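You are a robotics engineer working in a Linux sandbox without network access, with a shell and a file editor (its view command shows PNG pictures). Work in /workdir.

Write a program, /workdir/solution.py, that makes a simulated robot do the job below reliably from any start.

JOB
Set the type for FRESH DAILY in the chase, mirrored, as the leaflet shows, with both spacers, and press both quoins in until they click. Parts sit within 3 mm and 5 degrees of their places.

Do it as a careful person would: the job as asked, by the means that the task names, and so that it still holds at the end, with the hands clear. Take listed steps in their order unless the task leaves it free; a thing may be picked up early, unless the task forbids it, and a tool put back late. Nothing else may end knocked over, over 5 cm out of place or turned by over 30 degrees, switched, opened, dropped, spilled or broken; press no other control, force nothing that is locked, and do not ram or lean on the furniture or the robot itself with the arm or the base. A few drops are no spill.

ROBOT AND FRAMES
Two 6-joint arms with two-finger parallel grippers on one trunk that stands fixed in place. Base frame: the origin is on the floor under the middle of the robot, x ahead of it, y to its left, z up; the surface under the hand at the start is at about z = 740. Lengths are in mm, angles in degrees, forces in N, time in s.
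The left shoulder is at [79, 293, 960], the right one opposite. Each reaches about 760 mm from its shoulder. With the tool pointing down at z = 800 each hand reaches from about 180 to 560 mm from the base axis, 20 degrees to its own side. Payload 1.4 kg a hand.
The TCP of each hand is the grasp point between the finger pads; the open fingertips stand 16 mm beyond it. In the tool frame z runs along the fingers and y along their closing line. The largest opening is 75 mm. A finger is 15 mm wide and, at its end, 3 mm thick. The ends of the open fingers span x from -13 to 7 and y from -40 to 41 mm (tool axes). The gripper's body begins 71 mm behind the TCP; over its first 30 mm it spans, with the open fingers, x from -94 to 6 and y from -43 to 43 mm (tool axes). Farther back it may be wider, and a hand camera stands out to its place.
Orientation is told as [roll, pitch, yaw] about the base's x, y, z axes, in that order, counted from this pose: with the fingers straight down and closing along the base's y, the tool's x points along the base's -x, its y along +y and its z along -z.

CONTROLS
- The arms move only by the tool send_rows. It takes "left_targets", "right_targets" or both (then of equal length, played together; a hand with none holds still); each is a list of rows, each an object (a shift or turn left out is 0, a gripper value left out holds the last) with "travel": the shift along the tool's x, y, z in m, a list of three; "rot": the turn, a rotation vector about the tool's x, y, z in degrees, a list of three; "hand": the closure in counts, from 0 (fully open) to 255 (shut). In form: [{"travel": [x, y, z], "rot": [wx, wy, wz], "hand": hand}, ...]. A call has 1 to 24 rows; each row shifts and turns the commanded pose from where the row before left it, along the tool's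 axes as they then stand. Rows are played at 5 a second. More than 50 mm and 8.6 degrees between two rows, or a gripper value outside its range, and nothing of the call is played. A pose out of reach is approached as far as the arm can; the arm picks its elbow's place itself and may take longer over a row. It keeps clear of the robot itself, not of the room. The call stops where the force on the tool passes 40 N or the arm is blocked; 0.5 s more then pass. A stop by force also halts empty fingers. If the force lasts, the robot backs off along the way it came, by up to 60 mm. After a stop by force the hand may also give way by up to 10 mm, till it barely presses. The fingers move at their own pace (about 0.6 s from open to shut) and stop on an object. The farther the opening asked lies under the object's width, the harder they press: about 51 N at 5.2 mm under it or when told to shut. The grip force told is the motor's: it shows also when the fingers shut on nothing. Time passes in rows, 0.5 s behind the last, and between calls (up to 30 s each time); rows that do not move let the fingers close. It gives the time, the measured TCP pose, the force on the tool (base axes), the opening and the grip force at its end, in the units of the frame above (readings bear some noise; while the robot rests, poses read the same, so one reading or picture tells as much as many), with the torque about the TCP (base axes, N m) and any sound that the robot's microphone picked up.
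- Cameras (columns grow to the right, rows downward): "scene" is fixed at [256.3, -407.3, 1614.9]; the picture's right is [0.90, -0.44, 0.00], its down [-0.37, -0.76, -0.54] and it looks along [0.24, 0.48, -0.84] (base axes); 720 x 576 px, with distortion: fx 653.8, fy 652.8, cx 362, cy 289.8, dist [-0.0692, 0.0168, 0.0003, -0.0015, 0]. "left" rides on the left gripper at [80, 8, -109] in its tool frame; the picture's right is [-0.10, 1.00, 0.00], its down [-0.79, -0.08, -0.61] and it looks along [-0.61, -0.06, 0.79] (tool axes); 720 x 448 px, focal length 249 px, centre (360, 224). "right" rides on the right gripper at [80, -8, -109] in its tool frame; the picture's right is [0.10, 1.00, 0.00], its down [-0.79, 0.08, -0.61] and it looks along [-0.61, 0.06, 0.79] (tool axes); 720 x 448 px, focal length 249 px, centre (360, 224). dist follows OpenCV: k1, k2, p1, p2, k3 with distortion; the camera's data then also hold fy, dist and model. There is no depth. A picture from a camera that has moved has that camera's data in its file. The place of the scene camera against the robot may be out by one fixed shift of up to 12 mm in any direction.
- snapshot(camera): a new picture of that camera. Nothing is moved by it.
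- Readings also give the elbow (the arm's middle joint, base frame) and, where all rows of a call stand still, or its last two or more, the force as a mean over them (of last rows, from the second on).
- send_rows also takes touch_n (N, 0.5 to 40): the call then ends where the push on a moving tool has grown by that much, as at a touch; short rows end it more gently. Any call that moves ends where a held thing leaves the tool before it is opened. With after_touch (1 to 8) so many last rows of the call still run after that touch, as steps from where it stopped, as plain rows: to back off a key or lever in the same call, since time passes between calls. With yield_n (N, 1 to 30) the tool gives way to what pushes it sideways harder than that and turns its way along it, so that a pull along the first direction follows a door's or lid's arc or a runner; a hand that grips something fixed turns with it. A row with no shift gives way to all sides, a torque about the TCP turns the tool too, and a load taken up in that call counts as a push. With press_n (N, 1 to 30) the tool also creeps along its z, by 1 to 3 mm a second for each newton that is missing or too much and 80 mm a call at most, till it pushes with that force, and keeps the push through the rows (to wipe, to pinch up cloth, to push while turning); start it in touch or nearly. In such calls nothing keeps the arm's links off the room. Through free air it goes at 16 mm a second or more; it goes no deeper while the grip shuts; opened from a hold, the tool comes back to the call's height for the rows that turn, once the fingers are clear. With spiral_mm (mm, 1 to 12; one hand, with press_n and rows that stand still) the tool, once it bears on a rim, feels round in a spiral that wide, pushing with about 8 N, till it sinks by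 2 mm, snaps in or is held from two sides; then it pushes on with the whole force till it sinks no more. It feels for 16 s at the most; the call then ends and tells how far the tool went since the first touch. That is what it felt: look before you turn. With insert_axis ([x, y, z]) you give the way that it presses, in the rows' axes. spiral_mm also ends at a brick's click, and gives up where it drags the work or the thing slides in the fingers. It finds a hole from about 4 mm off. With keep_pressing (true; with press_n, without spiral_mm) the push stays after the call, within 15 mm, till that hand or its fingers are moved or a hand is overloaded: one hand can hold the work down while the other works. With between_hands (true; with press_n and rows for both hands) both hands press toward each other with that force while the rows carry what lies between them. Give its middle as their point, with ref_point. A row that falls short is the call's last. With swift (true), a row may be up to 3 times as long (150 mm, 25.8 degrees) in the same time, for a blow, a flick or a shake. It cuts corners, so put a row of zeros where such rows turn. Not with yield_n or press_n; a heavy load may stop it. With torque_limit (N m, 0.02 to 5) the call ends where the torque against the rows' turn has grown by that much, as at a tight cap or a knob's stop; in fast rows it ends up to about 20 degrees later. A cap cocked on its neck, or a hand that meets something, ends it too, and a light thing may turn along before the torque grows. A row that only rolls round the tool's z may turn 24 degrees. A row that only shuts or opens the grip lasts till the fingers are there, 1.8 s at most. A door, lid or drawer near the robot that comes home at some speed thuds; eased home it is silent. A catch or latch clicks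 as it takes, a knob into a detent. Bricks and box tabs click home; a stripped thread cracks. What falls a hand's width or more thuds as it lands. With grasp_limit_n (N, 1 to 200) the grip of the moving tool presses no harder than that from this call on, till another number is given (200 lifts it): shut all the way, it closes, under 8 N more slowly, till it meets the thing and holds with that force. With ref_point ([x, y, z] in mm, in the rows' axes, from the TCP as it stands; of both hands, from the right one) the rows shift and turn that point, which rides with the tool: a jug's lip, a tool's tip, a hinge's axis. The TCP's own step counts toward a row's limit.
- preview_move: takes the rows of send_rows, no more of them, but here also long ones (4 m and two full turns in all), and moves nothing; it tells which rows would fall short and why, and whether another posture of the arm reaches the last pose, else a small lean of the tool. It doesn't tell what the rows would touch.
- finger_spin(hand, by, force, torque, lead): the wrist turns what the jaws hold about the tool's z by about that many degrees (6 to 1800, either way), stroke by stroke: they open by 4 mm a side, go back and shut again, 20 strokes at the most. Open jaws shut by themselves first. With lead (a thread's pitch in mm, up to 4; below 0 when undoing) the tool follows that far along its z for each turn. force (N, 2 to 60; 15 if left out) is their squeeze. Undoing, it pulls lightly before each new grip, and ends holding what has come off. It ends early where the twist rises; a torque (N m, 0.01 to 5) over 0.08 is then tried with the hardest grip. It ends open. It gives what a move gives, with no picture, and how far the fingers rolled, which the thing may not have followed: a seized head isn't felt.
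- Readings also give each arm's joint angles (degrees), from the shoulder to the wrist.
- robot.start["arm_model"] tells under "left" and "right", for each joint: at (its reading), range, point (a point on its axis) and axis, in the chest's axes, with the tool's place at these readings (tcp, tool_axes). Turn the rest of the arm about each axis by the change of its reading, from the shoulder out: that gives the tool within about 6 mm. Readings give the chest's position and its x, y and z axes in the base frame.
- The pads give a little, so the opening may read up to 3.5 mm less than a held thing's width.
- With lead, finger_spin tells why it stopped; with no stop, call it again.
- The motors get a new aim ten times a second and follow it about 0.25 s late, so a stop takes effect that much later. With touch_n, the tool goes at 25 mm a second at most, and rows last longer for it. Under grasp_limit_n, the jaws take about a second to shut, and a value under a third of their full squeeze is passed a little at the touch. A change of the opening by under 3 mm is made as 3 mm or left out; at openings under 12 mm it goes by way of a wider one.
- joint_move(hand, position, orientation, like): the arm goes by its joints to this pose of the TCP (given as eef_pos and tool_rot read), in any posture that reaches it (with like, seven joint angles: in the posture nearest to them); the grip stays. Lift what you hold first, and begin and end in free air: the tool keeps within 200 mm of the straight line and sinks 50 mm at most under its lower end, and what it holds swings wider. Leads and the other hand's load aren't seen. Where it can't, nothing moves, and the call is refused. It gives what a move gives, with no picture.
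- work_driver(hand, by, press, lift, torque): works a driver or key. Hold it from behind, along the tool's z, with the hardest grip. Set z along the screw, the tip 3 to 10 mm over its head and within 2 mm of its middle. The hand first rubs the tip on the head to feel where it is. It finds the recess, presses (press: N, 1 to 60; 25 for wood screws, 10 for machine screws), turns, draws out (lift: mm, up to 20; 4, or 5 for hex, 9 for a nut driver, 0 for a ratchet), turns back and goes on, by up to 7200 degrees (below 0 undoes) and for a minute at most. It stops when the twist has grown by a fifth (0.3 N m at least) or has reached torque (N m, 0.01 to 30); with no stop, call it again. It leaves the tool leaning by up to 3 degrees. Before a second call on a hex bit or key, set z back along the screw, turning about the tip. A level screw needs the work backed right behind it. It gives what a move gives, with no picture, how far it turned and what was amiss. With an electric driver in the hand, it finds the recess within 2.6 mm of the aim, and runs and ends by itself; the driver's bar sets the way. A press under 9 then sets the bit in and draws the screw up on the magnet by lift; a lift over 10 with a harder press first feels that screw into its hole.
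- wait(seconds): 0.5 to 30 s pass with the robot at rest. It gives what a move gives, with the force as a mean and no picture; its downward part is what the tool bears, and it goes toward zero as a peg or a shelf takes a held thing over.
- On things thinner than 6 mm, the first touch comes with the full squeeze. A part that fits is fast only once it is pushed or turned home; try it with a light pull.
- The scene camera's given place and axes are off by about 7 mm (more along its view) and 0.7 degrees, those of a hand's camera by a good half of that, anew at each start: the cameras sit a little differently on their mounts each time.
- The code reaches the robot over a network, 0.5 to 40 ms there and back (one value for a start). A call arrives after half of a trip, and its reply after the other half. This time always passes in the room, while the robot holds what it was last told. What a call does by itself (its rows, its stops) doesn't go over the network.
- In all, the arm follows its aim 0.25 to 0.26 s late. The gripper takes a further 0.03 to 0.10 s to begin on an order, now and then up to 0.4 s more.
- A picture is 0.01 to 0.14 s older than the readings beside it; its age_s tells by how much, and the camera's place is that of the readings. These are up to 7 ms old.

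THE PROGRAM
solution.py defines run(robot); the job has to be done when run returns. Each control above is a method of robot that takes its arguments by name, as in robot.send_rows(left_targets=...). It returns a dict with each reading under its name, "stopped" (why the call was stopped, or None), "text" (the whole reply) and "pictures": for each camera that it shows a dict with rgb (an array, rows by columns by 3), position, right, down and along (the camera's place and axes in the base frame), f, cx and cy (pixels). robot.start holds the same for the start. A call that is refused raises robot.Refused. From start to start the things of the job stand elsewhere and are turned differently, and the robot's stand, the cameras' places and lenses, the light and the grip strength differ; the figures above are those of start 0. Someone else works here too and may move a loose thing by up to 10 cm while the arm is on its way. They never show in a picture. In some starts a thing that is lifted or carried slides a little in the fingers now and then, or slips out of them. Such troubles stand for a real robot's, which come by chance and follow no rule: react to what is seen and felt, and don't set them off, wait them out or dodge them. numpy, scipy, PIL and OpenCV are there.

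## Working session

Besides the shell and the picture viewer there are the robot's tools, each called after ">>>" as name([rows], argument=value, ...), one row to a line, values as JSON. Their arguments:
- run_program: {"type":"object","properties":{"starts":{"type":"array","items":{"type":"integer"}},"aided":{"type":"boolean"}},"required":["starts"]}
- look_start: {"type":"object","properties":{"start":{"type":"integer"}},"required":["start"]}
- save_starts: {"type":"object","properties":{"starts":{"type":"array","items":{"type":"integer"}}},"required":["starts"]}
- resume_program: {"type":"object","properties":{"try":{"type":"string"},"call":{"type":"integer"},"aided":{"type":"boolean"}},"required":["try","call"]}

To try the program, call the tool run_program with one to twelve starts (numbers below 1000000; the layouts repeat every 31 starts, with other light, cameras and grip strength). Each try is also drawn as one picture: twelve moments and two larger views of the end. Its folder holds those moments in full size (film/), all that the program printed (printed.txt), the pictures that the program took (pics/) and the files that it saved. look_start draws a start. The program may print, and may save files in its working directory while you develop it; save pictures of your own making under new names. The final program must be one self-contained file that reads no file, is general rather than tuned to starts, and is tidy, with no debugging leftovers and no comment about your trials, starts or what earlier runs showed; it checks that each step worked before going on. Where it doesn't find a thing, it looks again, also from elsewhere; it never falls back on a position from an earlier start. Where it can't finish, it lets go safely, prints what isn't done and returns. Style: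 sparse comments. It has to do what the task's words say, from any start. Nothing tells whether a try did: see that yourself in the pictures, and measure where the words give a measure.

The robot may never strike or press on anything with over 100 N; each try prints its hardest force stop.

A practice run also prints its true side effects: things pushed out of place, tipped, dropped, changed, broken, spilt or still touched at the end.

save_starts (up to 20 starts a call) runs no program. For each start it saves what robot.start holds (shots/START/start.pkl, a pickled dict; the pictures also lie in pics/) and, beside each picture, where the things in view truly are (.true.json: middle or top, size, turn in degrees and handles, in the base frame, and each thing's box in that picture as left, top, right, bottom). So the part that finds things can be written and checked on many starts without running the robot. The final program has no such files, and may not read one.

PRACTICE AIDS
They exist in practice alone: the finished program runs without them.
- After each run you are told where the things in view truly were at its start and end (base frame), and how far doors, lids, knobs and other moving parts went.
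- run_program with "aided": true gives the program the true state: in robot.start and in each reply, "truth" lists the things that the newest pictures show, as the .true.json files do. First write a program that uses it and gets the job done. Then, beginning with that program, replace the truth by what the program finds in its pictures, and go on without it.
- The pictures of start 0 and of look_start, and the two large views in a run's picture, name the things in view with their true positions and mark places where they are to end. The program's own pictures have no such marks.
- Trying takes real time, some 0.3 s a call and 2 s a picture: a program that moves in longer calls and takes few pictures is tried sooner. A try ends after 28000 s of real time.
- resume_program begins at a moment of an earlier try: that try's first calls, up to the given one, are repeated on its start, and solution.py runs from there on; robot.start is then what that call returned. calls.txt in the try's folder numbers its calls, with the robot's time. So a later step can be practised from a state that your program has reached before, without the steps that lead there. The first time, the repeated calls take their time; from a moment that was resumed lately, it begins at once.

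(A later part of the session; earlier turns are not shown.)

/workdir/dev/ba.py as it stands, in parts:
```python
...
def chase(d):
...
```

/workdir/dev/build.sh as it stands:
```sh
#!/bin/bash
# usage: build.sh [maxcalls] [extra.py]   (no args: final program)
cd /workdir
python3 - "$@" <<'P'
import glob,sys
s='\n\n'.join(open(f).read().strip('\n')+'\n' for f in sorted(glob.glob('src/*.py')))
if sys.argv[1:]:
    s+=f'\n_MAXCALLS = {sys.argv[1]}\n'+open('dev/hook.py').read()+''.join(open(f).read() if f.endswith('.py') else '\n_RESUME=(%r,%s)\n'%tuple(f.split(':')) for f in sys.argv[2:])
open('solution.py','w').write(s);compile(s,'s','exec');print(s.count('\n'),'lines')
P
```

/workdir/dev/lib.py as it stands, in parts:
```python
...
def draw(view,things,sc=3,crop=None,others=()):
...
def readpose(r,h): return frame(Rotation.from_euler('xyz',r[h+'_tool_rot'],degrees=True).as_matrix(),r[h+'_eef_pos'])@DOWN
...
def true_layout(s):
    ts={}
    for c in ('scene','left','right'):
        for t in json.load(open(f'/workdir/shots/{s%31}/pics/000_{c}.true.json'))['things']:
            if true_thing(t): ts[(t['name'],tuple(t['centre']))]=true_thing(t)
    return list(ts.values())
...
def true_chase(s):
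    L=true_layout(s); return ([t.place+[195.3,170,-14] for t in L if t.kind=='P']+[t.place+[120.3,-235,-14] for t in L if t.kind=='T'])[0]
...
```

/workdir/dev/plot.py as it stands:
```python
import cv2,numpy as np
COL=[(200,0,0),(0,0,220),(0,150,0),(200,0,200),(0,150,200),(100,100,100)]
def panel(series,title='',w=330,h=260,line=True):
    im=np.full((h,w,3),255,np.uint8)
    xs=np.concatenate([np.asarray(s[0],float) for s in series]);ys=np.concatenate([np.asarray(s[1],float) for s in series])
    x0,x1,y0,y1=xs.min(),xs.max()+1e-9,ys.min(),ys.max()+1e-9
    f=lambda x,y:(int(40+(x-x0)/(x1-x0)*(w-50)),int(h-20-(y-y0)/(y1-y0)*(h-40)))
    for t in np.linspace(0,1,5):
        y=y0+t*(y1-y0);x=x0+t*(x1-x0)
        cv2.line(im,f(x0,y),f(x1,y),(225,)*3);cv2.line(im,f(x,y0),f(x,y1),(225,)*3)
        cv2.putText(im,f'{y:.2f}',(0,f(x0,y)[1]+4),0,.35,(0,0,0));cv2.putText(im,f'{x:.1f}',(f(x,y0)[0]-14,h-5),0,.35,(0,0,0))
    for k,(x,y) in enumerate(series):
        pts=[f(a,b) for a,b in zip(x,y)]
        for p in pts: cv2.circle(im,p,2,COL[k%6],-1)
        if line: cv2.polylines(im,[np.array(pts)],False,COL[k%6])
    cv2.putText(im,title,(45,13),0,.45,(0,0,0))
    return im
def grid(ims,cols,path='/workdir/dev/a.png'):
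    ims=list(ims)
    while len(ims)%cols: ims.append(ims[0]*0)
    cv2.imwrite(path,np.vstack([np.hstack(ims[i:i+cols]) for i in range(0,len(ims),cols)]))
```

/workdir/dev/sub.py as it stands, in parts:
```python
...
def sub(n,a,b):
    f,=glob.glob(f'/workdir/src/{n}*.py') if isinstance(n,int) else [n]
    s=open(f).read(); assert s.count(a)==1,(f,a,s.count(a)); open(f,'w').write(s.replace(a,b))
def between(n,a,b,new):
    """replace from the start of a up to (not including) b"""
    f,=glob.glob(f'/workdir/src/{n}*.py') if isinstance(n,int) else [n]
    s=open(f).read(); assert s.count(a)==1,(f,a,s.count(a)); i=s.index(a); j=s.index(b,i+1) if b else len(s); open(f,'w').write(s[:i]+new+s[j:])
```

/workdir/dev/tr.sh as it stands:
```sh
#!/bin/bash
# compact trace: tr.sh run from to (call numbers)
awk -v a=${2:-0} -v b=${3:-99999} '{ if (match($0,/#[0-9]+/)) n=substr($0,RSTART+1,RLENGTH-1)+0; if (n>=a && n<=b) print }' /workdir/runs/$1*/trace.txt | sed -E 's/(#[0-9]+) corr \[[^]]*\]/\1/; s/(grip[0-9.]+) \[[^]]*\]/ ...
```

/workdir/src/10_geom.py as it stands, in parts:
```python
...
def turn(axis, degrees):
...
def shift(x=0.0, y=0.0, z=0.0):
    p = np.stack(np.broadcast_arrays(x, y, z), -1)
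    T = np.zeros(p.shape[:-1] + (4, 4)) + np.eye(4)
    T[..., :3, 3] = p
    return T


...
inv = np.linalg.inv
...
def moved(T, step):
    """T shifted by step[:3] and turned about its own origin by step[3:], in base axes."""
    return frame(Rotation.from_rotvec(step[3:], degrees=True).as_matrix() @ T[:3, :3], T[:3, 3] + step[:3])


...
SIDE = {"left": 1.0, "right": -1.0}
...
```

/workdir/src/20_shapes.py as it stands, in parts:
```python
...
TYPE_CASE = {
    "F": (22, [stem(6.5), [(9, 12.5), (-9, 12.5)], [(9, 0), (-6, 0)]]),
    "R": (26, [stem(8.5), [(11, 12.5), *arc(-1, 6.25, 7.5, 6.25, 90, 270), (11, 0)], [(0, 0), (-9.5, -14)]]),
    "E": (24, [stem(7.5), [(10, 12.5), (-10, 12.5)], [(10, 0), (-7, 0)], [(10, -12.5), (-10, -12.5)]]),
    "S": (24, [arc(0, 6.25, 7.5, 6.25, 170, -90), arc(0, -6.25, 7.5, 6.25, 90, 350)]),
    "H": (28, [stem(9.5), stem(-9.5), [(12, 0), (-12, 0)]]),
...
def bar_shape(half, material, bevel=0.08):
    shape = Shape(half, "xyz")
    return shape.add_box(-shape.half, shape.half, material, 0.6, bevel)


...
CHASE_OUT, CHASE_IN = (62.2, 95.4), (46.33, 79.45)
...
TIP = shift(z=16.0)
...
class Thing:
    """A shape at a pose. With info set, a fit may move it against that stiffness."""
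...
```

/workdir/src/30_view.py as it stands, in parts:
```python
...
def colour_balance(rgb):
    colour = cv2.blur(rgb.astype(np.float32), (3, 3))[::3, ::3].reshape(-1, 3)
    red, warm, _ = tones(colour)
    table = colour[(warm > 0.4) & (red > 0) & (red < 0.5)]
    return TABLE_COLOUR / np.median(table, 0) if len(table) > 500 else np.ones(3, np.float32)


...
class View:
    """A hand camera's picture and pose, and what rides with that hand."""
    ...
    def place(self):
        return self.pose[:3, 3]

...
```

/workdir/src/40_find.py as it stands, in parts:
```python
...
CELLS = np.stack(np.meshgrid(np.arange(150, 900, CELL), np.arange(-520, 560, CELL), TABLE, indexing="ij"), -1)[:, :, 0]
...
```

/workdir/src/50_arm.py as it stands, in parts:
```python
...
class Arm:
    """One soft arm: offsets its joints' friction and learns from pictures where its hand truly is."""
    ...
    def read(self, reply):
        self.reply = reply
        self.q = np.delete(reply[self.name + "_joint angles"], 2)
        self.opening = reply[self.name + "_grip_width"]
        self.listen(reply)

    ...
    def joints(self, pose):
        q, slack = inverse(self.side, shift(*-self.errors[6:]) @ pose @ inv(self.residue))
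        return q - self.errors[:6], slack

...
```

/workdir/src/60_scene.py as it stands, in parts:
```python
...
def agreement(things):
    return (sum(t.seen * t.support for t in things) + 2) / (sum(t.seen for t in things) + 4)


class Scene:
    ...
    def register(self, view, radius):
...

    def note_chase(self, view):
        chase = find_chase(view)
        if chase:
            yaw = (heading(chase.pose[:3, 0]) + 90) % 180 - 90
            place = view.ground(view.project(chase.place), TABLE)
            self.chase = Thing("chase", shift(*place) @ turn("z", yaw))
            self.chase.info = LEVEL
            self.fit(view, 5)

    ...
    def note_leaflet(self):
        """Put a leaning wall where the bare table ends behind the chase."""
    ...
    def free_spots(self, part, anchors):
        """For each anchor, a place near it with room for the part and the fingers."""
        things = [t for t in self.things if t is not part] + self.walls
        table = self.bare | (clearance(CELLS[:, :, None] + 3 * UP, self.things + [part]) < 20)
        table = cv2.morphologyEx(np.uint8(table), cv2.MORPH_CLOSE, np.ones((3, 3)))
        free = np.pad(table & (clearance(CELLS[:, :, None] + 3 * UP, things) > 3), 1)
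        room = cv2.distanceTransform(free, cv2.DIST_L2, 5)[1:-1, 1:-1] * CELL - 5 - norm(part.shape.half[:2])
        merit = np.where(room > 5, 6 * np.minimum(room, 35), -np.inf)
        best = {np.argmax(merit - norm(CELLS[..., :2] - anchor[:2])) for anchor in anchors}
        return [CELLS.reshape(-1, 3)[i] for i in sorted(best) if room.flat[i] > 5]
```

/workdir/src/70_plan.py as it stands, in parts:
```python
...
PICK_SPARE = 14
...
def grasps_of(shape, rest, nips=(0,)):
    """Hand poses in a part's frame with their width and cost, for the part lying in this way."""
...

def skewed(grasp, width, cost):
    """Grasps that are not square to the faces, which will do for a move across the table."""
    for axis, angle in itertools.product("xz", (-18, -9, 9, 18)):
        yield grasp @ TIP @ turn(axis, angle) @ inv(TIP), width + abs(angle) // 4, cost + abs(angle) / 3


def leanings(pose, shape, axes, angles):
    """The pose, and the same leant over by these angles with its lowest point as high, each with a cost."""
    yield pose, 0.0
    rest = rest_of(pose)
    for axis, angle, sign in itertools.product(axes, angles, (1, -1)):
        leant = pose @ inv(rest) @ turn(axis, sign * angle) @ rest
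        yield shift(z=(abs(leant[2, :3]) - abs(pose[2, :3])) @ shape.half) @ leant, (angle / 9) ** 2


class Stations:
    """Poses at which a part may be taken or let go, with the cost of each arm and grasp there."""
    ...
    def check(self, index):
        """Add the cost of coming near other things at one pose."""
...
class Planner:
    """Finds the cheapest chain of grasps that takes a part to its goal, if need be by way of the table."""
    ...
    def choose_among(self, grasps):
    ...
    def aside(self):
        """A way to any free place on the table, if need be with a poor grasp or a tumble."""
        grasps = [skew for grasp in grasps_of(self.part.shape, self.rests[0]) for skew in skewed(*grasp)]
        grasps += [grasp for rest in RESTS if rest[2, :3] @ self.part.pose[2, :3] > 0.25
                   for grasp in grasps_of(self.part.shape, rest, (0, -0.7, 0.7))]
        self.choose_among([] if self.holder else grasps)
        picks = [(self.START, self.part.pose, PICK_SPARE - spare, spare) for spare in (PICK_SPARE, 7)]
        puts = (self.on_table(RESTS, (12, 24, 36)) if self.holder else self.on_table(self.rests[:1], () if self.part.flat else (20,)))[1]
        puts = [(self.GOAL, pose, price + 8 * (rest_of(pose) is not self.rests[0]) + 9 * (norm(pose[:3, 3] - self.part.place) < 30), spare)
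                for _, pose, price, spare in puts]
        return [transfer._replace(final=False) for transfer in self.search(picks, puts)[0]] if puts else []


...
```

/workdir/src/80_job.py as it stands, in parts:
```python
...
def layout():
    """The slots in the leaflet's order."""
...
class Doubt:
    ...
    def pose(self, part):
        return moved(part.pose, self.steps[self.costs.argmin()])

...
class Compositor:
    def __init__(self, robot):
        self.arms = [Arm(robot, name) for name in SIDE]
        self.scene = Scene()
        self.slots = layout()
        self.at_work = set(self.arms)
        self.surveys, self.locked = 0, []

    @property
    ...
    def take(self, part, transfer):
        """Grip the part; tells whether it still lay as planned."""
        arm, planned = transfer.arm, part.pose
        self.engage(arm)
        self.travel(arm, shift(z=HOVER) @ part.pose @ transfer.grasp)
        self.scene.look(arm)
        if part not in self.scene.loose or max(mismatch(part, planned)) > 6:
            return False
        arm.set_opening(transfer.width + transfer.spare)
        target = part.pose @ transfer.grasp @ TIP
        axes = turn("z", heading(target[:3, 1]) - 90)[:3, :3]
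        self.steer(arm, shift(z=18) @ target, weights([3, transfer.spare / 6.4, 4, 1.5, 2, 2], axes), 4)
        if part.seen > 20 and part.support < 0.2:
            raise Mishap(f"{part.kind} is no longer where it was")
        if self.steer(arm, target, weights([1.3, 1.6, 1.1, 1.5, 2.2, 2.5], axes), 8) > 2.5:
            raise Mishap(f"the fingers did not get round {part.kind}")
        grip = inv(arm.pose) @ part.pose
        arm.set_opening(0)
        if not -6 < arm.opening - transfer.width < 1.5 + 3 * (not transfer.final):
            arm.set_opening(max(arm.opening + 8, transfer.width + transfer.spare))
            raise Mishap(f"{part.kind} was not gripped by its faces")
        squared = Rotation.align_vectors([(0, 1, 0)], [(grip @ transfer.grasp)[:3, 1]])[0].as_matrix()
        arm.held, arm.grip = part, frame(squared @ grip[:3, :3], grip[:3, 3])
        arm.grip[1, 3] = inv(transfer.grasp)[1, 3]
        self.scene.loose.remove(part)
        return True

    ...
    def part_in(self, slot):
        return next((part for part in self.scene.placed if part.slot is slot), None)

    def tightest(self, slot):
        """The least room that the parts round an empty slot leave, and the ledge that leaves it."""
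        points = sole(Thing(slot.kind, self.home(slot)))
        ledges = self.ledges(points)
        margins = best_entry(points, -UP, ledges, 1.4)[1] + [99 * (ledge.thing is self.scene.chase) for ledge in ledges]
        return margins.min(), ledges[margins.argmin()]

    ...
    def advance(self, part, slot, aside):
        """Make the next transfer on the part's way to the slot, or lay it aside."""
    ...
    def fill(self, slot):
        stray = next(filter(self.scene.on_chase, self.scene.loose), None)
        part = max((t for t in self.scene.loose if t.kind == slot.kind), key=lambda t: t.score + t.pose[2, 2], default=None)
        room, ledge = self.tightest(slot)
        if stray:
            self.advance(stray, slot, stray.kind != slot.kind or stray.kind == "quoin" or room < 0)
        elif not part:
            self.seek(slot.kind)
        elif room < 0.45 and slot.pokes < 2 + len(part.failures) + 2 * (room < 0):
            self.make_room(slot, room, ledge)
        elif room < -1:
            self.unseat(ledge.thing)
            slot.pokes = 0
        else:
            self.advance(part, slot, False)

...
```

View /workdir/dev/a.png

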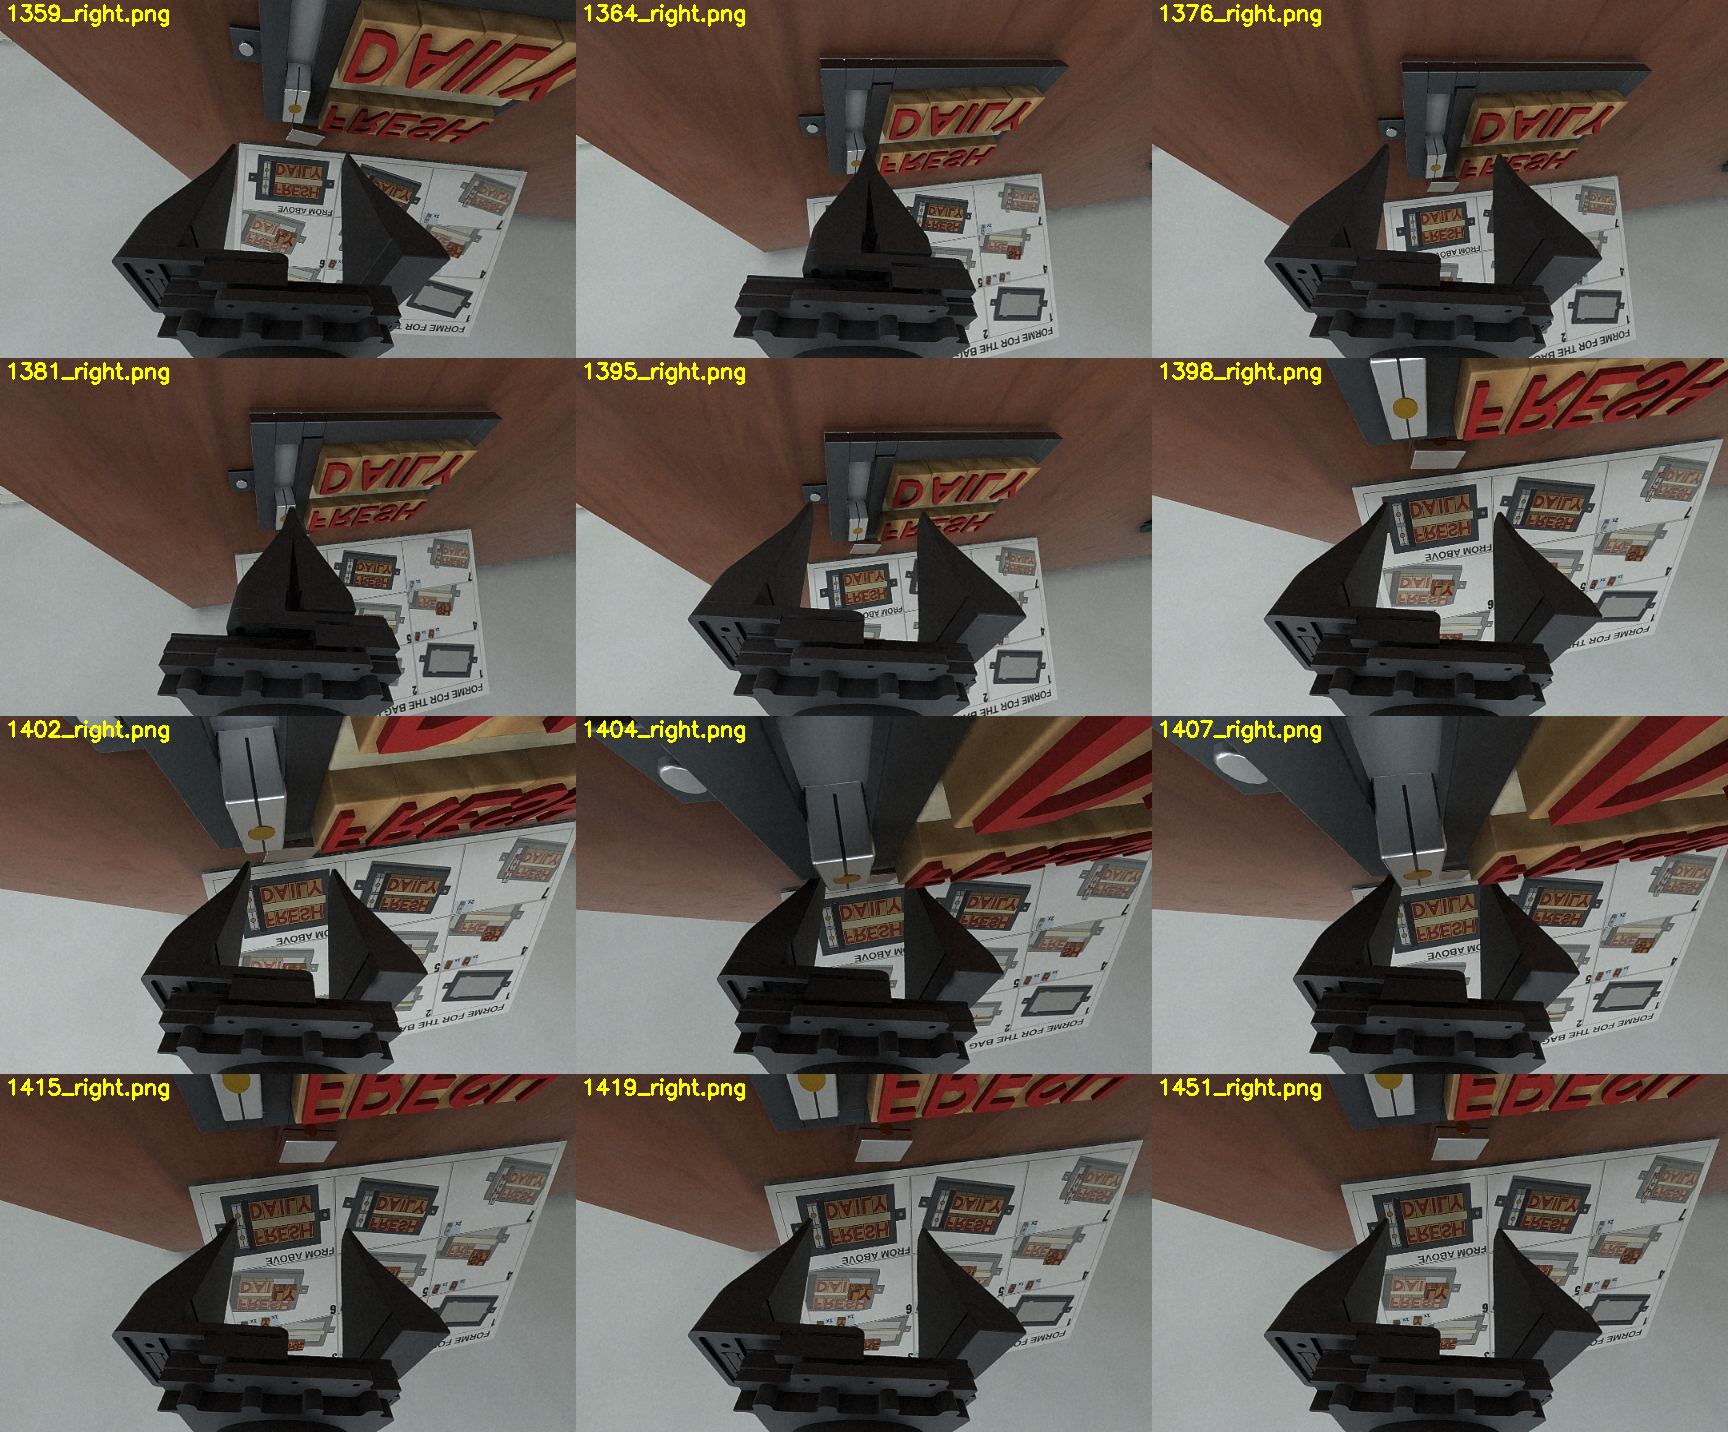

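```bash
cd /workdir; cat dev/tplan.py; cat dev/sub.py; nproc
```

```text
from lib import *
import types
Arm.anchor=lambda s:None
for s in map(int,sys.argv[1:]) if sys.argv[1:] else range(31):
    robot=types.SimpleNamespace(start=pickle.load(open(f'shots/{s}/start.pkl','rb')))
    arms=[Arm(robot,h) for h in SIDE];sc=Scene();sc.loose=true_layout(s)
    P=[t.place+[200,170,-14] for t in sc.loose if t.kind=='P']+[t.place+[125,-235,-14] for t in sc.loose if t.kind=='T']
    c=P[0];sc.chase=Thing('chase',shift(*c))
    sc.bare=(CELLS[...,0]>c[0]-280)&(CELLS[...,1]>c[1]-290)&(CELLS[...,1]<c[1]+430)&(CELLS[...,0]<c[0]+np.where(abs(CELLS[...,1]-c[1])<210,150,280));sc.note_leaflet()
    out=[];t0=time.time();n=0
    for slot in layout():
        kind=slot.kind;part=next((t for t in sc.loose if t.kind==kind),None);goal=sc.chase.pose@slot.pose;pre=''
        if not part: continue
        r=Planner(sc,arms,part,goal).route();n+=len(r)
        if not r:
            r=Planner(sc,arms,part,goal).aside()
            if r: pre='ASIDE'+describe(r[0],part.pose)+',';part.pose=r[0].put;r=Planner(sc,arms,part,goal).route()
        out.append(kind[0]+' '+pre+(','.join(map(describe,r,[part.pose]+[levelled(t.put) for t in r]))+('v%d'%round(r[-1].put[2,3]-goal[2,3]) if r[-1].put[2,3]>goal[2,3]+3 else '') if r else 'NONE'))
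        sc.loose.remove(part);part.pose=goal;sc.placed.append(part)
    print(s,c[:2],n,'%.0fs'%(time.time()-t0),' '.join(out),flush=True)
import glob
def sub(n,a,b):
    f,=glob.glob(f'/workdir/src/{n}*.py') if isinstance(n,int) else [n]
    s=open(f).read(); assert s.count(a)==1,(f,a,s.count(a)); open(f,'w').write(s.replace(a,b))
def between(n,a,b,new):
    """replace from the start of a up to (not including) b"""
    f,=glob.glob(f'/workdir/src/{n}*.py') if isinstance(n,int) else [n]
    s=open(f).read(); assert s.count(a)==1,(f,a,s.count(a)); i=s.index(a); j=s.index(b,i+1) if b else len(s); open(f,'w').write(s[:i]+new+s[j:])
2
```

```bash
cd /workdir; cat > dev/tshade.py <<'P'
from lib import *
import types
Arm.anchor=lambda s:None
def pick_cost(sc,arms,part,extra):
    p=Planner(sc,arms,part,part.pose); p.obstacles=[sc.chase]+extra
    p.choose_among(list(grasps_of(part.shape,p.rests[0])))
    st=Stations(p,[(0,part.pose,0,PICK_SPARE)]); st.check(0)
    c=st.costs[:,0]+p.prices; a,g=np.unravel_index(c.argmin(),c.shape); T=part.pose@p.grasps[g]
    return c.min(), round(np.degrees(np.arctan2(-T[2,0],-T[2,2])))
for s in map(int,sys.argv[1:]) if sys.argv[1:] else range(31):
    robot=types.SimpleNamespace(start=pickle.load(open(f'shots/{s}/start.pkl','rb')))
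    arms=[Arm(robot,h) for h in SIDE];sc=Scene();sc.loose=true_layout(s)
    c=true_chase(s);sc.chase=Thing('chase',shift(*c))
    sc.bare=(CELLS[...,0]>c[0]-280)&(CELLS[...,1]>c[1]-290)&(CELLS[...,1]<c[1]+430)&(CELLS[...,0]<c[0]+np.where(abs(CELLS[...,1]-c[1])<210,150,280));sc.note_leaflet()
    out=[];t0=time.time()
    for part in sc.loose:
        if part.kind in 'PT': continue
        cs=[pick_cost(sc,arms,part,[Thing('x',sc.chase.pose,bar_shape((*CHASE_OUT,h),WOOD))] if h else []) for h in (0,36,60)]
        if cs[2][0]>cs[0][0]+0.5 or cs[0][0]>14: out.append(f"{part.kind[0]}({part.place[0]-c[0]:.0f},{part.place[1]-c[1]:.0f}) "+'/'.join(f'{a:.0f}' for a,b in cs)+f' t{cs[0][1]};')
    print(s,c[:2].round(),len(sc.loose),'%.1fs'%(time.time()-t0),' '.join(out),flush=True)
P
python3 dev/tshade.py
```

```text
0 [540. -28.] 16 0.6s E(82,-21) 4/inf/inf t41; S(92,92) 3/4/inf t48; q(-62,114) 0/1/2 t10;
1 [ 590. -128.] 16 0.6s E(-76,-124) 0/0/1 t0; H(-82,-8) 1/2/3 t10;
2 [540.  72.] 16 0.6s E(-100,-58) 0/0/1 t10; Y(100,141) 1/1/2 t34; l(55,-128) 1/1/2 t34; q(-97,102) 0/0/1 t0;
3 [590. -28.] 16 0.6s q(-94,-42) 0/1/1 t10; q(-69,-116) 1/1/2 t10;
4 [490.  22.] 16 0.6s 
5 [540. -28.] 16 0.6s F(-79,-110) 0/0/1 t0; L(-86,-49) 1/3/4 t10;
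6 [590. -78.] 16 0.6s I(55,-128) 1/1/12 t34; s(-87,16) 1/inf/inf t10; q(-54,115) 2/2/3 t34;
7 [490.  22.] 16 0.6s A(88,37) 2/5/inf t27;
8 [ 540. -128.] 15 0.6s 
9 [490. -28.] 16 0.6s R(-75,-9) 1/2/3 t10; S(-54,132) 0/0/1 t0;
10 [540. -28.] 16 0.5s E(100,-95) 2/2/inf t41; A(86,125) 2/2/5 t34; q(-56,-118) 0/1/2 t0;
11 [540. -28.] 16 0.5s q(90,-19) 7/inf/inf t48;
12 [490.  22.] 16 0.6s E(-67,-132) 0/0/1 t0; H(88,45) 2/5/inf t34; q(-103,24) 0/1/1 t0;
13 [540.  22.] 15 0.5s F(83,55) 5/inf/inf t41; l(68,-198) 11/16/23 t41;
14 [540. -78.] 16 0.6s F(-88,103) 0/1/2 t10; I(53,-142) 1/1/2 t27; q(-79,-64) 1/2/3 t20;
15 [ 490. -128.] 15 0.6s E(84,-87) 1/1/4 t20; A(-91,-85) 0/0/1 t0; Y(85,-9) 1/3/inf t27; s(89,81) 6/8/inf t41;
16 [540. -28.] 16 0.6s Y(-67,116) 0/1/2 t0; q(92,-133) 2/2/3 t34;
17 [490.  22.] 16 0.6s D(-103,5) 0/0/1 t0; q(-77,133) 0/1/1 t0; q(85,20) 4/inf/inf t34;
18 [440. -28.] 16 0.6s H(92,-26) 1/1/4 t20; L(-93,102) 0/0/1 t0;
19 [ 490. -128.] 15 0.6s R(-68,112) 0/0/1 t0;
20 [590. -28.] 16 0.5s l(-95,-138) 0/0/1 t0; q(91,-52) 19/inf/inf t48;
21 [440. -28.] 16 0.6s F(-60,123) 0/1/2 t0; E(-52,-132) 0/0/1 t0; q(99,-80) 1/3/inf t20;
22 [440. -78.] 16 0.6s H(92,47) 1/1/inf t27; q(-84,-20) 1/2/3 t20;
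23 [590. -28.] 16 0.5s R(69,121) 3/5/inf t41; E(86,-57) 22/inf/inf t48;
24 [590. -28.] 16 0.5s E(-82,51) 1/4/5 t20; L(-71,116) 0/1/2 t20; q(-87,-71) 1/2/4 t27;
25 [440.  72.] 16 0.5s A(84,-48) 1/2/inf t27; L(-83,50) 1/2/4 t10; s(-10,141) 0/0/1 t0;
26 [590. -28.] 16 0.4s E(-60,-138) 0/0/1 t10; S(-30,126) 1/1/13 t20; H(90,-25) 6/inf/inf t54; Y(103,117) 6/6/8 t54; s(-85,20) 2/inf/inf t27;
27 [540. -28.] 16 0.5s D(76,-115) 3/4/6 t41; I(-57,-128) 0/0/1 t0; q(-85,-64) 1/2/3 t27;
28 [440. -78.] 16 0.5s D(165,243) inf/inf/inf t-40; q(-89,-85) 1/1/3 t10;
29 [ 590. -128.] 16 0.5s F(-72,-104) 0/1/2 t10; R(94,127) 17/inf/inf t54; I(79,-71) 4/inf/inf t41;
30 [ 440. -128.] 16 0.5s F(-78,-57) 1/3/4 t10; R(-89,89) 1/1/1 t0; q(86,-38) 1/21/inf t10;
```

```bash
cd /workdir; ls runs | grep -E '^02[1-8]' | tr '\n' ' '; cat > dev/tfeas.py <<'P'
from lib import *
import types
Arm.anchor=lambda s:None
s=20
robot=types.SimpleNamespace(start=pickle.load(open(f'shots/{s}/start.pkl','rb')))
arms=[Arm(robot,h) for h in SIDE];sc=Scene();sc.loose=[]
c=true_chase(s);sc.chase=Thing('chase',shift(*c))
sc.bare=(CELLS[...,0]>c[0]-280)&(CELLS[...,1]>c[1]-290)&(CELLS[...,1]<c[1]+430)&(CELLS[...,0]<c[0]+np.where(abs(CELLS[...,1]-c[1])<210,150,280));sc.note_leaflet()
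def pick_cost(part):
    p=Planner(sc,arms,part,part.pose)
    sq=list(grasps_of(part.shape,p.rests[0],(0,-.7,.7)))
    p.choose_among(sq+[k for g in grasps_of(part.shape,p.rests[0]) for k in skewed(*g)])
    st=Stations(p,[(0,part.pose,0,PICK_SPARE)]); st.check(0)
    c=st.costs[:,0]+p.prices; a,g=np.unravel_index(c.argmin(),c.shape); T=part.pose@p.grasps[g]
    return c[:,:len(sq)].min(),c.min(),T,arms[a]
for full in (0,1):
    sc.placed=[Thing(s.kind,sc.chase.pose@s.pose) for s in layout()[:13 if full else 2]]
    for x,y,yaw in ((681,-80,-13),(683,-58,-10)):
        a,b,T,arm=pick_cost(Thing('quoin',shift(x,y,749)@turn('z',yaw+90)@turn('x',-90)))
        print(full,x,y,a,b,'closing',T[:3,1],'z',T[:3,2],arm.joints(T))
    for kind in ('quoin','E'):
      for y in range(-140,100,40):
        out=[]
        for yaw in range(0,180,15):
            a,b,T,_=pick_cost(Thing(kind,shift(683,y,749 if kind=='quoin' else 753.8)@turn('z',yaw)@turn('x',-90*(kind=='quoin'))))
            out.append(f'{b:4.0f}')
        print(full,kind,y,''.join(out))
P
python3 dev/tfeas.py
```

```text
021_start0 021_start21 021_start25 021_start29 022_start0 022_start18 022_start29 022_start3 023_start11 023_start20 023_start25 023_start26 023_start28 023_start3 024_start1 024_start22 024_start25 024_start28 024_start3 024_start6 025_start2 025_start3 025_start4 025_start5 025_start7 025_start8 026_start10 026_start12 026_start23 026_start24 026_start3 026_start9 027_start13 027_start14 027_start15 027_start16 027_start17 027_start23 028_start143 028_start144 028_start145 028_start150 028_start151 028_start154 0 681 -80 15.683083067134934 12.142652555387848 closing [0.02 0.97 0.23] z [ 0.68  0.16 -0.72] (array([19.01, 71.34, 50.19, 14.48, 93.94, 23.64]), np.float64(25.85814052432221))
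0 683 -58 22.140246877864914 19.402567668836944 closing [-0.03  0.97  0.23] z [ 0.67  0.2  -0.72] (array([20.52, 75.07, 42.58, 18.3 , 92.9 , 22.57]), np.float64(16.230240477932455))
0 quoin -140    4   3   4   5   9   7   4   3   5   7   9   6
0 quoin -100    7   5   4   7  11  10   7   5   5   9  12  10
0 quoin -60    8   8   7  10  19  19   9   8   7  17  26  18
0 quoin -20   22 inf inf inf inf inf  27 inf inf inf inf inf
0 quoin 20   22 inf inf inf  19  14  27 inf inf  19  19  10
0 quoin 60    8  17  24  17   6   6   9  17  19  10   5   6
0 E -140    3   3   3   4   7   4   3   3   3   5   8   4
0 E -100    4   3   3   6   9   7   4   3   3   6  10   7
0 E -60    7   5   4   7  11  11   7   5   4   7  12  10
0 E -20   15   8   7  16  14  16  17  12  11  16  16  16
0 E 20   12  16  16  10   8  12  13  16  14   9   7   8
0 E 60    7  10  12   7   4   4   7  10  11   7   4   4
1 681 -80 16.000611791805344 12.142652555387848 closing [0.02 0.97 0.23] z [ 0.68  0.16 -0.72] (array([19.01, 71.34, 50.19, 14.48, 93.94, 23.64]), np.float64(25.85814052432221))
1 683 -58 23.454946050838547 20.852213664930694 closing [-0.03  0.97  0.23] z [ 0.67  0.2  -0.72] (array([20.52, 75.07, 42.58, 18.3 , 92.9 , 22.57]), np.float64(16.230240477932455))
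1 quoin -140    4   3   4   5   9   7   4   3   5   7   9   6
1 quoin -100    8   5   5   8  14  10   8   7   5   9  14  10
1 quoin -60   10  15   8  18 inf  20  10  15   8  27 inf  20
1 quoin -20   24 inf inf inf inf inf  28 inf inf inf inf inf
1 quoin 20   24 inf inf inf  20  25  28 inf inf inf  20  25
1 quoin 60   10  19 inf  27   8   7  10  19  19  15   8   6
1 E -140    3   3   3   4   7   5   3   3   3   5   8   5
1 E -100    5   3   3   6   9   9   5   3   4   7  10   9
1 E -60    7   5   4   8  13  16   7   5   5   9  22  13
1 E -20   17  10   9  18  28 inf  25  14  22  17  25 inf
1 E 20   15 inf inf  11  10  13  18 inf  17  10   7   9
1 E 60    7  11  12   9   5   4   7  12  11   7   4   4
```

```bash
cd /workdir; python3 - <<'P'
import sys; sys.path.insert(0,'dev')
from sub import *
between(70,'def skewed(','def leanings(','''def skewed(rest, grasp, width, cost):
    """Grasps that are not square to the faces, which will do for a move across the table."""
    tip, up = grasp @ TIP, rest[2, :3]
    for (axis, angle), sign in itertools.product([(up, 9), (up, 18), (up, 27), (tip[:3, 0], 9), (tip[:3, 0], 18)], (1, -1)):
        skew = moved(tip, np.r_[0, 0, 0, sign * angle * axis])
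        uneven = width * abs(up @ skew[:3, 1])
        yield skew @ inv(TIP), width + angle // 4, cost + angle / 5 + (angle / 11) ** 2 + uneven


''')
sub(70,'skewed(*grasp)','skewed(self.rests[0], *grasp)')
sub(80,'if not -6 < arm.opening - transfer.width < 1.5 + 3 * (not transfer.final):','if abs(arm.opening + 2.25 - transfer.width) > (3.75 if transfer.final else 7):')
P
sed -i 's/skewed(\*g)/skewed(p.rests[0],*g)/' dev/tfeas.py; python3 dev/tfeas.py
```

```text
0 681 -80 15.683083067134934 15.683083067134934 closing [0.22 0.97 0.  ] z [ 0.72 -0.17 -0.67] (array([ 25.64,  74.68,  43.81,  20.56, 117.65,  28.14]), np.float64(17.642496297859452))
0 683 -58 22.140246877864914 22.140246877864914 closing [0.17 0.98 0.  ] z [ 0.73 -0.13 -0.67] (array([ 27.06,  78.22,  36.7 ,  23.53, 116.6 ,  26.81]), np.float64(10.300670269410034))
0 quoin -140    4   3   4   5  10   8   4   3   5   7  13   8
0 quoin -100    7   5   4   7  13  12   7   5   5   9  17  10
0 quoin -60    8   8   7  11  18  23   9   8   7  11  19  23
0 quoin -20   22 inf inf inf  32 inf  26 inf inf inf inf inf
0 quoin 20   22  32  31  24  19  14  25  32  30  22  19  10
0 quoin 60    8  17  19  11   6   6   9  17  17   9   5   6
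0 E -140    3   3   3   4   9   4   3   3   3   5   9   4
0 E -100    4   3   3   6   9   7   4   3   3   6  10   7
0 E -60    7   5   4   7  10  14   7   5   4   7  11  12
0 E -20   17   8   7  18  20  24  20  12  11  16  23  21
0 E 20   17  21  14   9   8  12  20  24  14   9   7   8
0 E 60    7  12  11   7   4   4   7  13  10   7   4   4
1 681 -80 16.000611791805344 16.000611791805344 closing [0.22 0.97 0.  ] z [ 0.72 -0.17 -0.67] (array([ 25.64,  74.68,  43.81,  20.56, 117.65,  28.14]), np.float64(17.642496297859452))
1 683 -58 23.454946050838547 23.454946050838547 closing [0.17 0.98 0.  ] z [ 0.73 -0.13 -0.67] (array([ 27.06,  78.22,  36.7 ,  23.53, 116.6 ,  26.81]), np.float64(10.300670269410034))
1 quoin -140    4   3   4   5  10   8   4   3   5   7  13   8
1 quoin -100    8   5   5   8  13  17   8   7   5   9  18  10
1 quoin -60   10  10   8  12  20  29  10  10   8  14 inf  26
1 quoin -20   24 inf inf inf  33 inf  28 inf inf inf inf inf
1 quoin 20   24 inf inf  25  20  21  28 inf  32  25  20  21
1 quoin 60    9  18 inf  14   8   7   9  19  20  12   8   6
1 E -140    3   3   3   4   9   5   3   3   3   5  10   5
1 E -100    5   3   3   6   9  10   5   3   4   6  10   9
1 E -60    7   5   4   8  12  15   7   5   5   9  12  12
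1 E -20   19  10   9  18  28 inf  25  14  25  17  25  30
1 E 20   17  27  16  11  10  13  22  27  16  10   7   9
1 E 60    7  12  11   9   5   4   7  14  10   7   4   4
```

```bash
cd /workdir; cat > dev/t144.py <<'P'
from lib import *
import types
Arm.anchor=lambda s:None
run='runs/028_start144'
def pic(n):
    f=glob.glob(f'{run}/pics/{n:03d}_right.png')[0];p=json.load(open(f[:-4]+'.json'));p['rgb']=cv2.imread(f)[...,::-1].copy();return p
st=pickle.load(open('shots/20/start.pkl','rb'))
arm=Arm(types.SimpleNamespace(start=st),'right')
given=inv(readpose(st,'right'))@View(st['pictures']['right']).pose
sc=Scene();c=true_chase(20);sc.chase=Thing('chase',shift(*c))
sc.placed=[Thing(s.kind,sc.chase.pose@s.pose) for s in layout()[:13]]
bal=colour_balance(pic(0)['rgb'])
ims=[];off=np.eye(4)
for n,(x,y,yaw) in [(1395,(681,-80,-13)),(1398,(681,-80,-13)),(1402,(681,-80,-13)),(1404,(681,-80,-13)),(1407,(681,-80,-13)),(1415,(683,-58,-10))]:
    v=View(pic(n),bal);read=v.pose;v.pose=read@off
    q=Thing('quoin',shift(x,y,749)@turn('z',yaw+90)@turn('x',-90));sc.loose=[]
    sc.register(v,30);off=inv(read)@v.pose
    T=v.pose@inv(given)@TIP
    print(n,'tip',T[:3,3],'closing',T[:3,1],'z',T[:3,2],'read tip',(read@inv(given)@TIP)[:3,3],round(agreement(sc.forme),2))
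    ims.append(draw(v,sc.forme+[q],2,(180,0,560,260)))
cv2.imwrite('dev/a.png',np.vstack([np.hstack(ims[i:i+2]) for i in (0,2,4)]))
P
python3 dev/t144.py
```

```text
1395 tip [ 569.4  -100.8   791.91] closing [-0.01  0.98  0.22] z [ 0.33  0.21 -0.92] read tip [ 563.07 -101.94  789.89] 0.66
1398 tip [686.13 -85.56 801.39] closing [0.02 0.97 0.24] z [ 0.68  0.16 -0.72] read tip [682.81 -84.31 793.12] 0.67
1402 tip [687.29 -84.76 771.58] closing [0.02 0.97 0.23] z [ 0.67  0.16 -0.72] read tip [684.14 -82.94 763.13] 0.61
1404 tip [685.28 -85.83 753.84] closing [0.02 0.97 0.22] z [ 0.67  0.15 -0.73] read tip [684.48 -83.22 746.09] 0.59
1407 tip [687.75 -83.42 756.18] closing [0.01 0.97 0.23] z [ 0.68  0.16 -0.72] read tip [686.77 -80.85 747.71] 0.59
1415 tip [692.7  -81.3  815.47] closing [-0.    0.97  0.24] z [ 0.7   0.17 -0.69] read tip [693.68 -80.74 806.47] 0.64
```

View /workdir/dev/a.png

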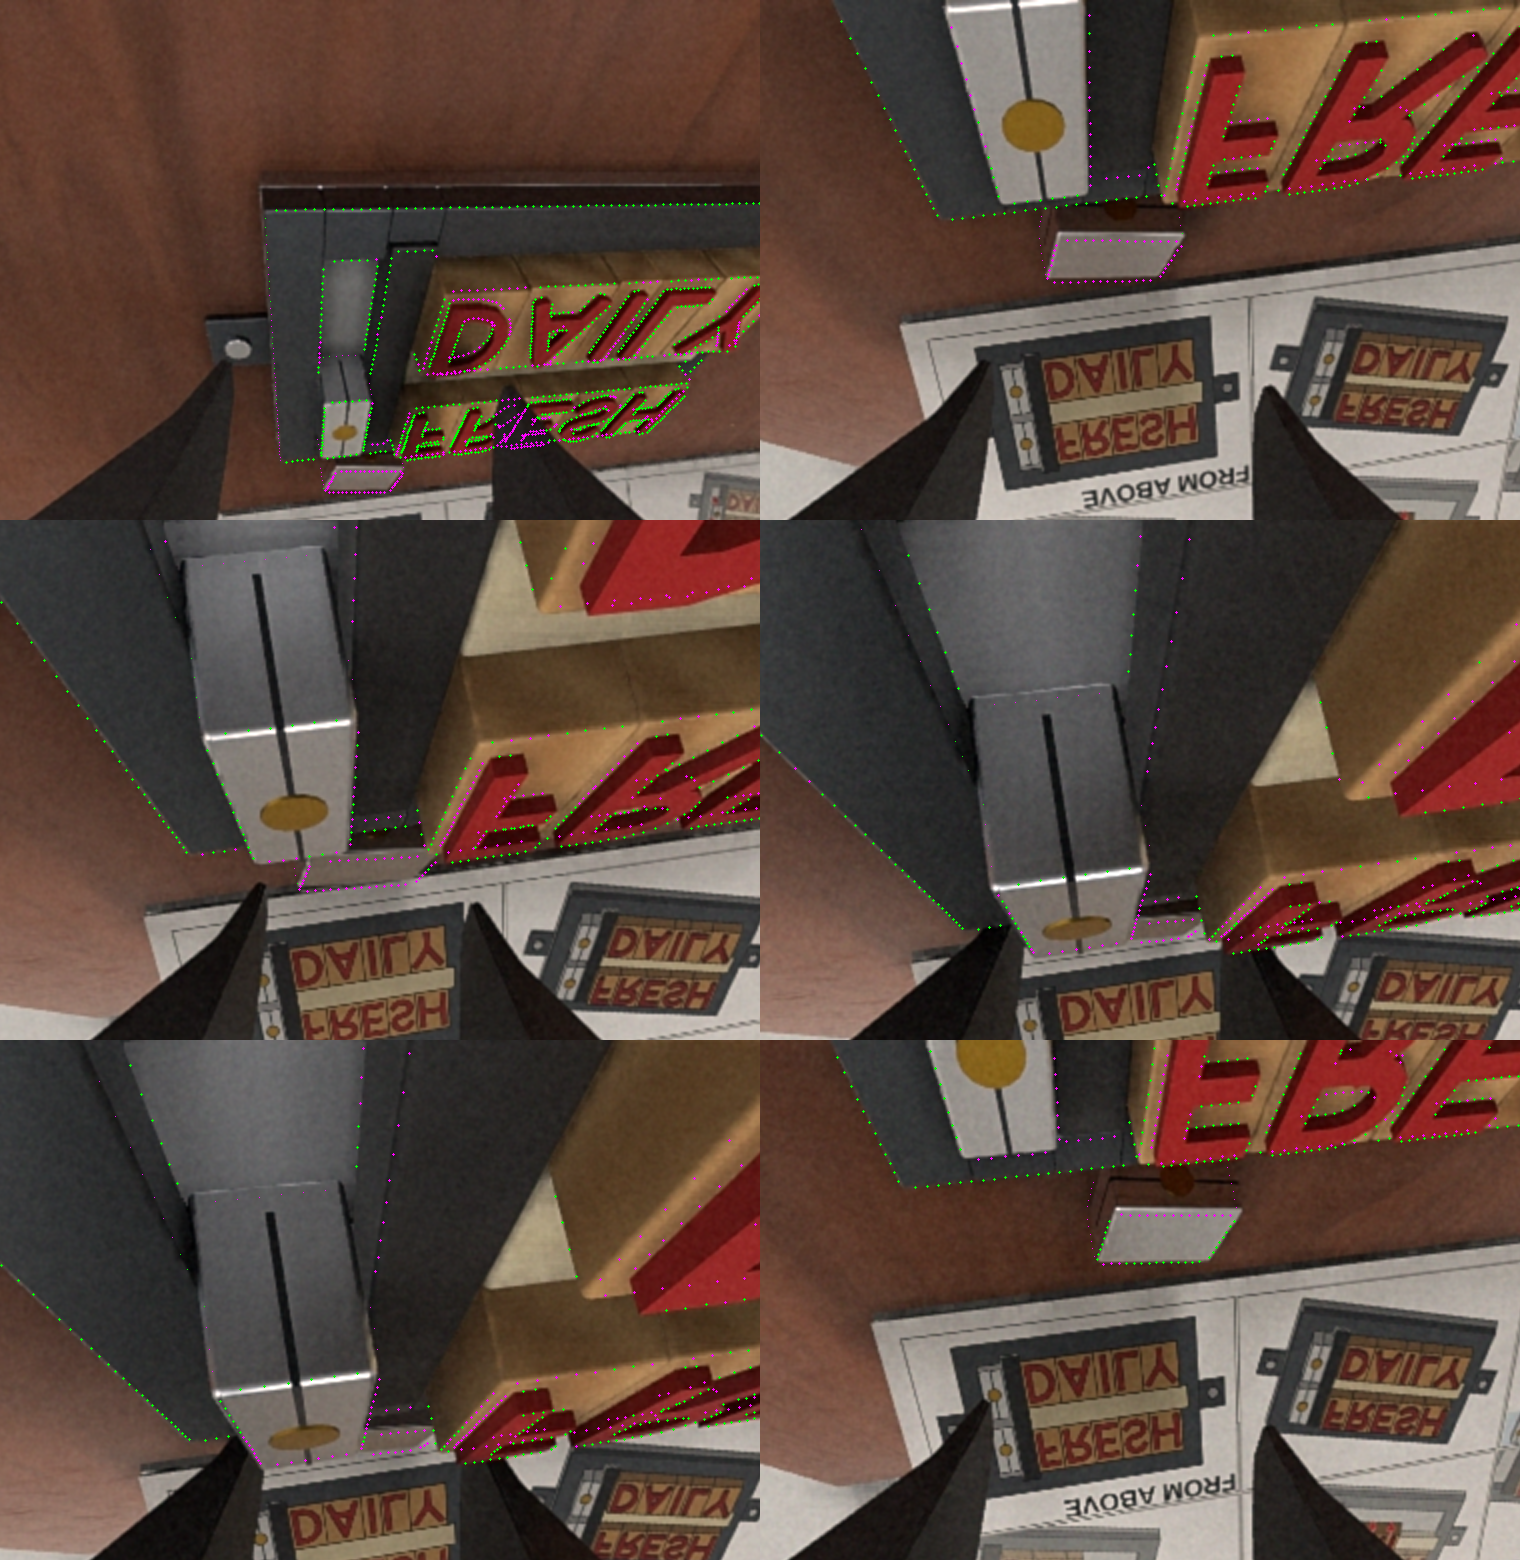

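```bash
cd /workdir; python3 - <<'P'
import sys; sys.path.insert(0,'dev')
from sub import *
sub(60,'''    def note_chase(self, view):''','''    def behind_chase(self, places):
        """Which places a hand can only reach across the top of the type."""
        offset = places - self.chase.place
        return (offset[..., 0] > CHASE_OUT[0]) & (abs(offset[..., 1]) < CHASE_OUT[1] + 40)

    def note_chase(self, view):''')
sub(60,'''        merit = np.where(room > 5,''','''        room[self.behind_chase(CELLS)] = 0
        merit = np.where(room > 5,''')
sub(80,'''        self.surveys, self.locked = 0, []
''','''        self.surveys, self.locked, self.fetches = 0, [], collections.Counter()
''')
sub(80,'''        room, ledge = self.tightest(slot)
        if stray:
            self.advance(stray, slot, stray.kind != slot.kind or stray.kind == "quoin" or room < 0)
''','''        later = {s.kind for s in self.slots if s.kind != slot.kind and not self.part_in(s) and self.fetches[s.kind] < 3}
        remote = next((t for t in self.scene.loose if t.kind in later and self.scene.behind_chase(t.place)), None)
        room, ledge = self.tightest(slot)
        if stray:
            self.advance(stray, slot, stray.kind != slot.kind or stray.kind == "quoin" or room < 0)
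        elif remote and slot.kind in TYPE_CASE:
            self.fetches[remote.kind] += 1
            self.advance(remote, slot, True)
''')
P
mkdir -p bak/029; cp src/* bak/029/; bash dev/build.sh 2200; cat dev/sum.sh
```

```text
2218 lines
#!/bin/bash
# one line a step
/workdir/dev/tr.sh "$@" | grep "STATE\|PLAN\|MISHAP\|PUSH\|BLOCKED\|TEXT\|SEEK\|FALLEN\|REFIT" | sed -E 's/.*PUSH.*/P/; s/.*BLOCKED.*/B/; s/.*REFIT (.).*/r\1/; s/.*TEXT ([0-9]+) .*heard: ([a-z]+).*/<\2>/; s/.*TEXT ([0-9]+) (.{0,70}).*/<\1 \2>/; s/.*MISHAP in (.{0,60}).*/!! \1/; s/ from \[([-0-9]+)[.0-9]* ([-0-9]*)[.0-9]* [^]]*\] to \[([-0-9]+)[.0-9]* ([-0-9]*)[.0-9]* [^]]*\]/ \1,\2>\3,\4/g; s/PLAN //; s/ tilt / /g; s/right /r/g; s/left /l/g; s/\/0//g' | paste -sd' ' | sed 's/STATE /\n/g' | uniq | cut -c1-${W:-200}
```

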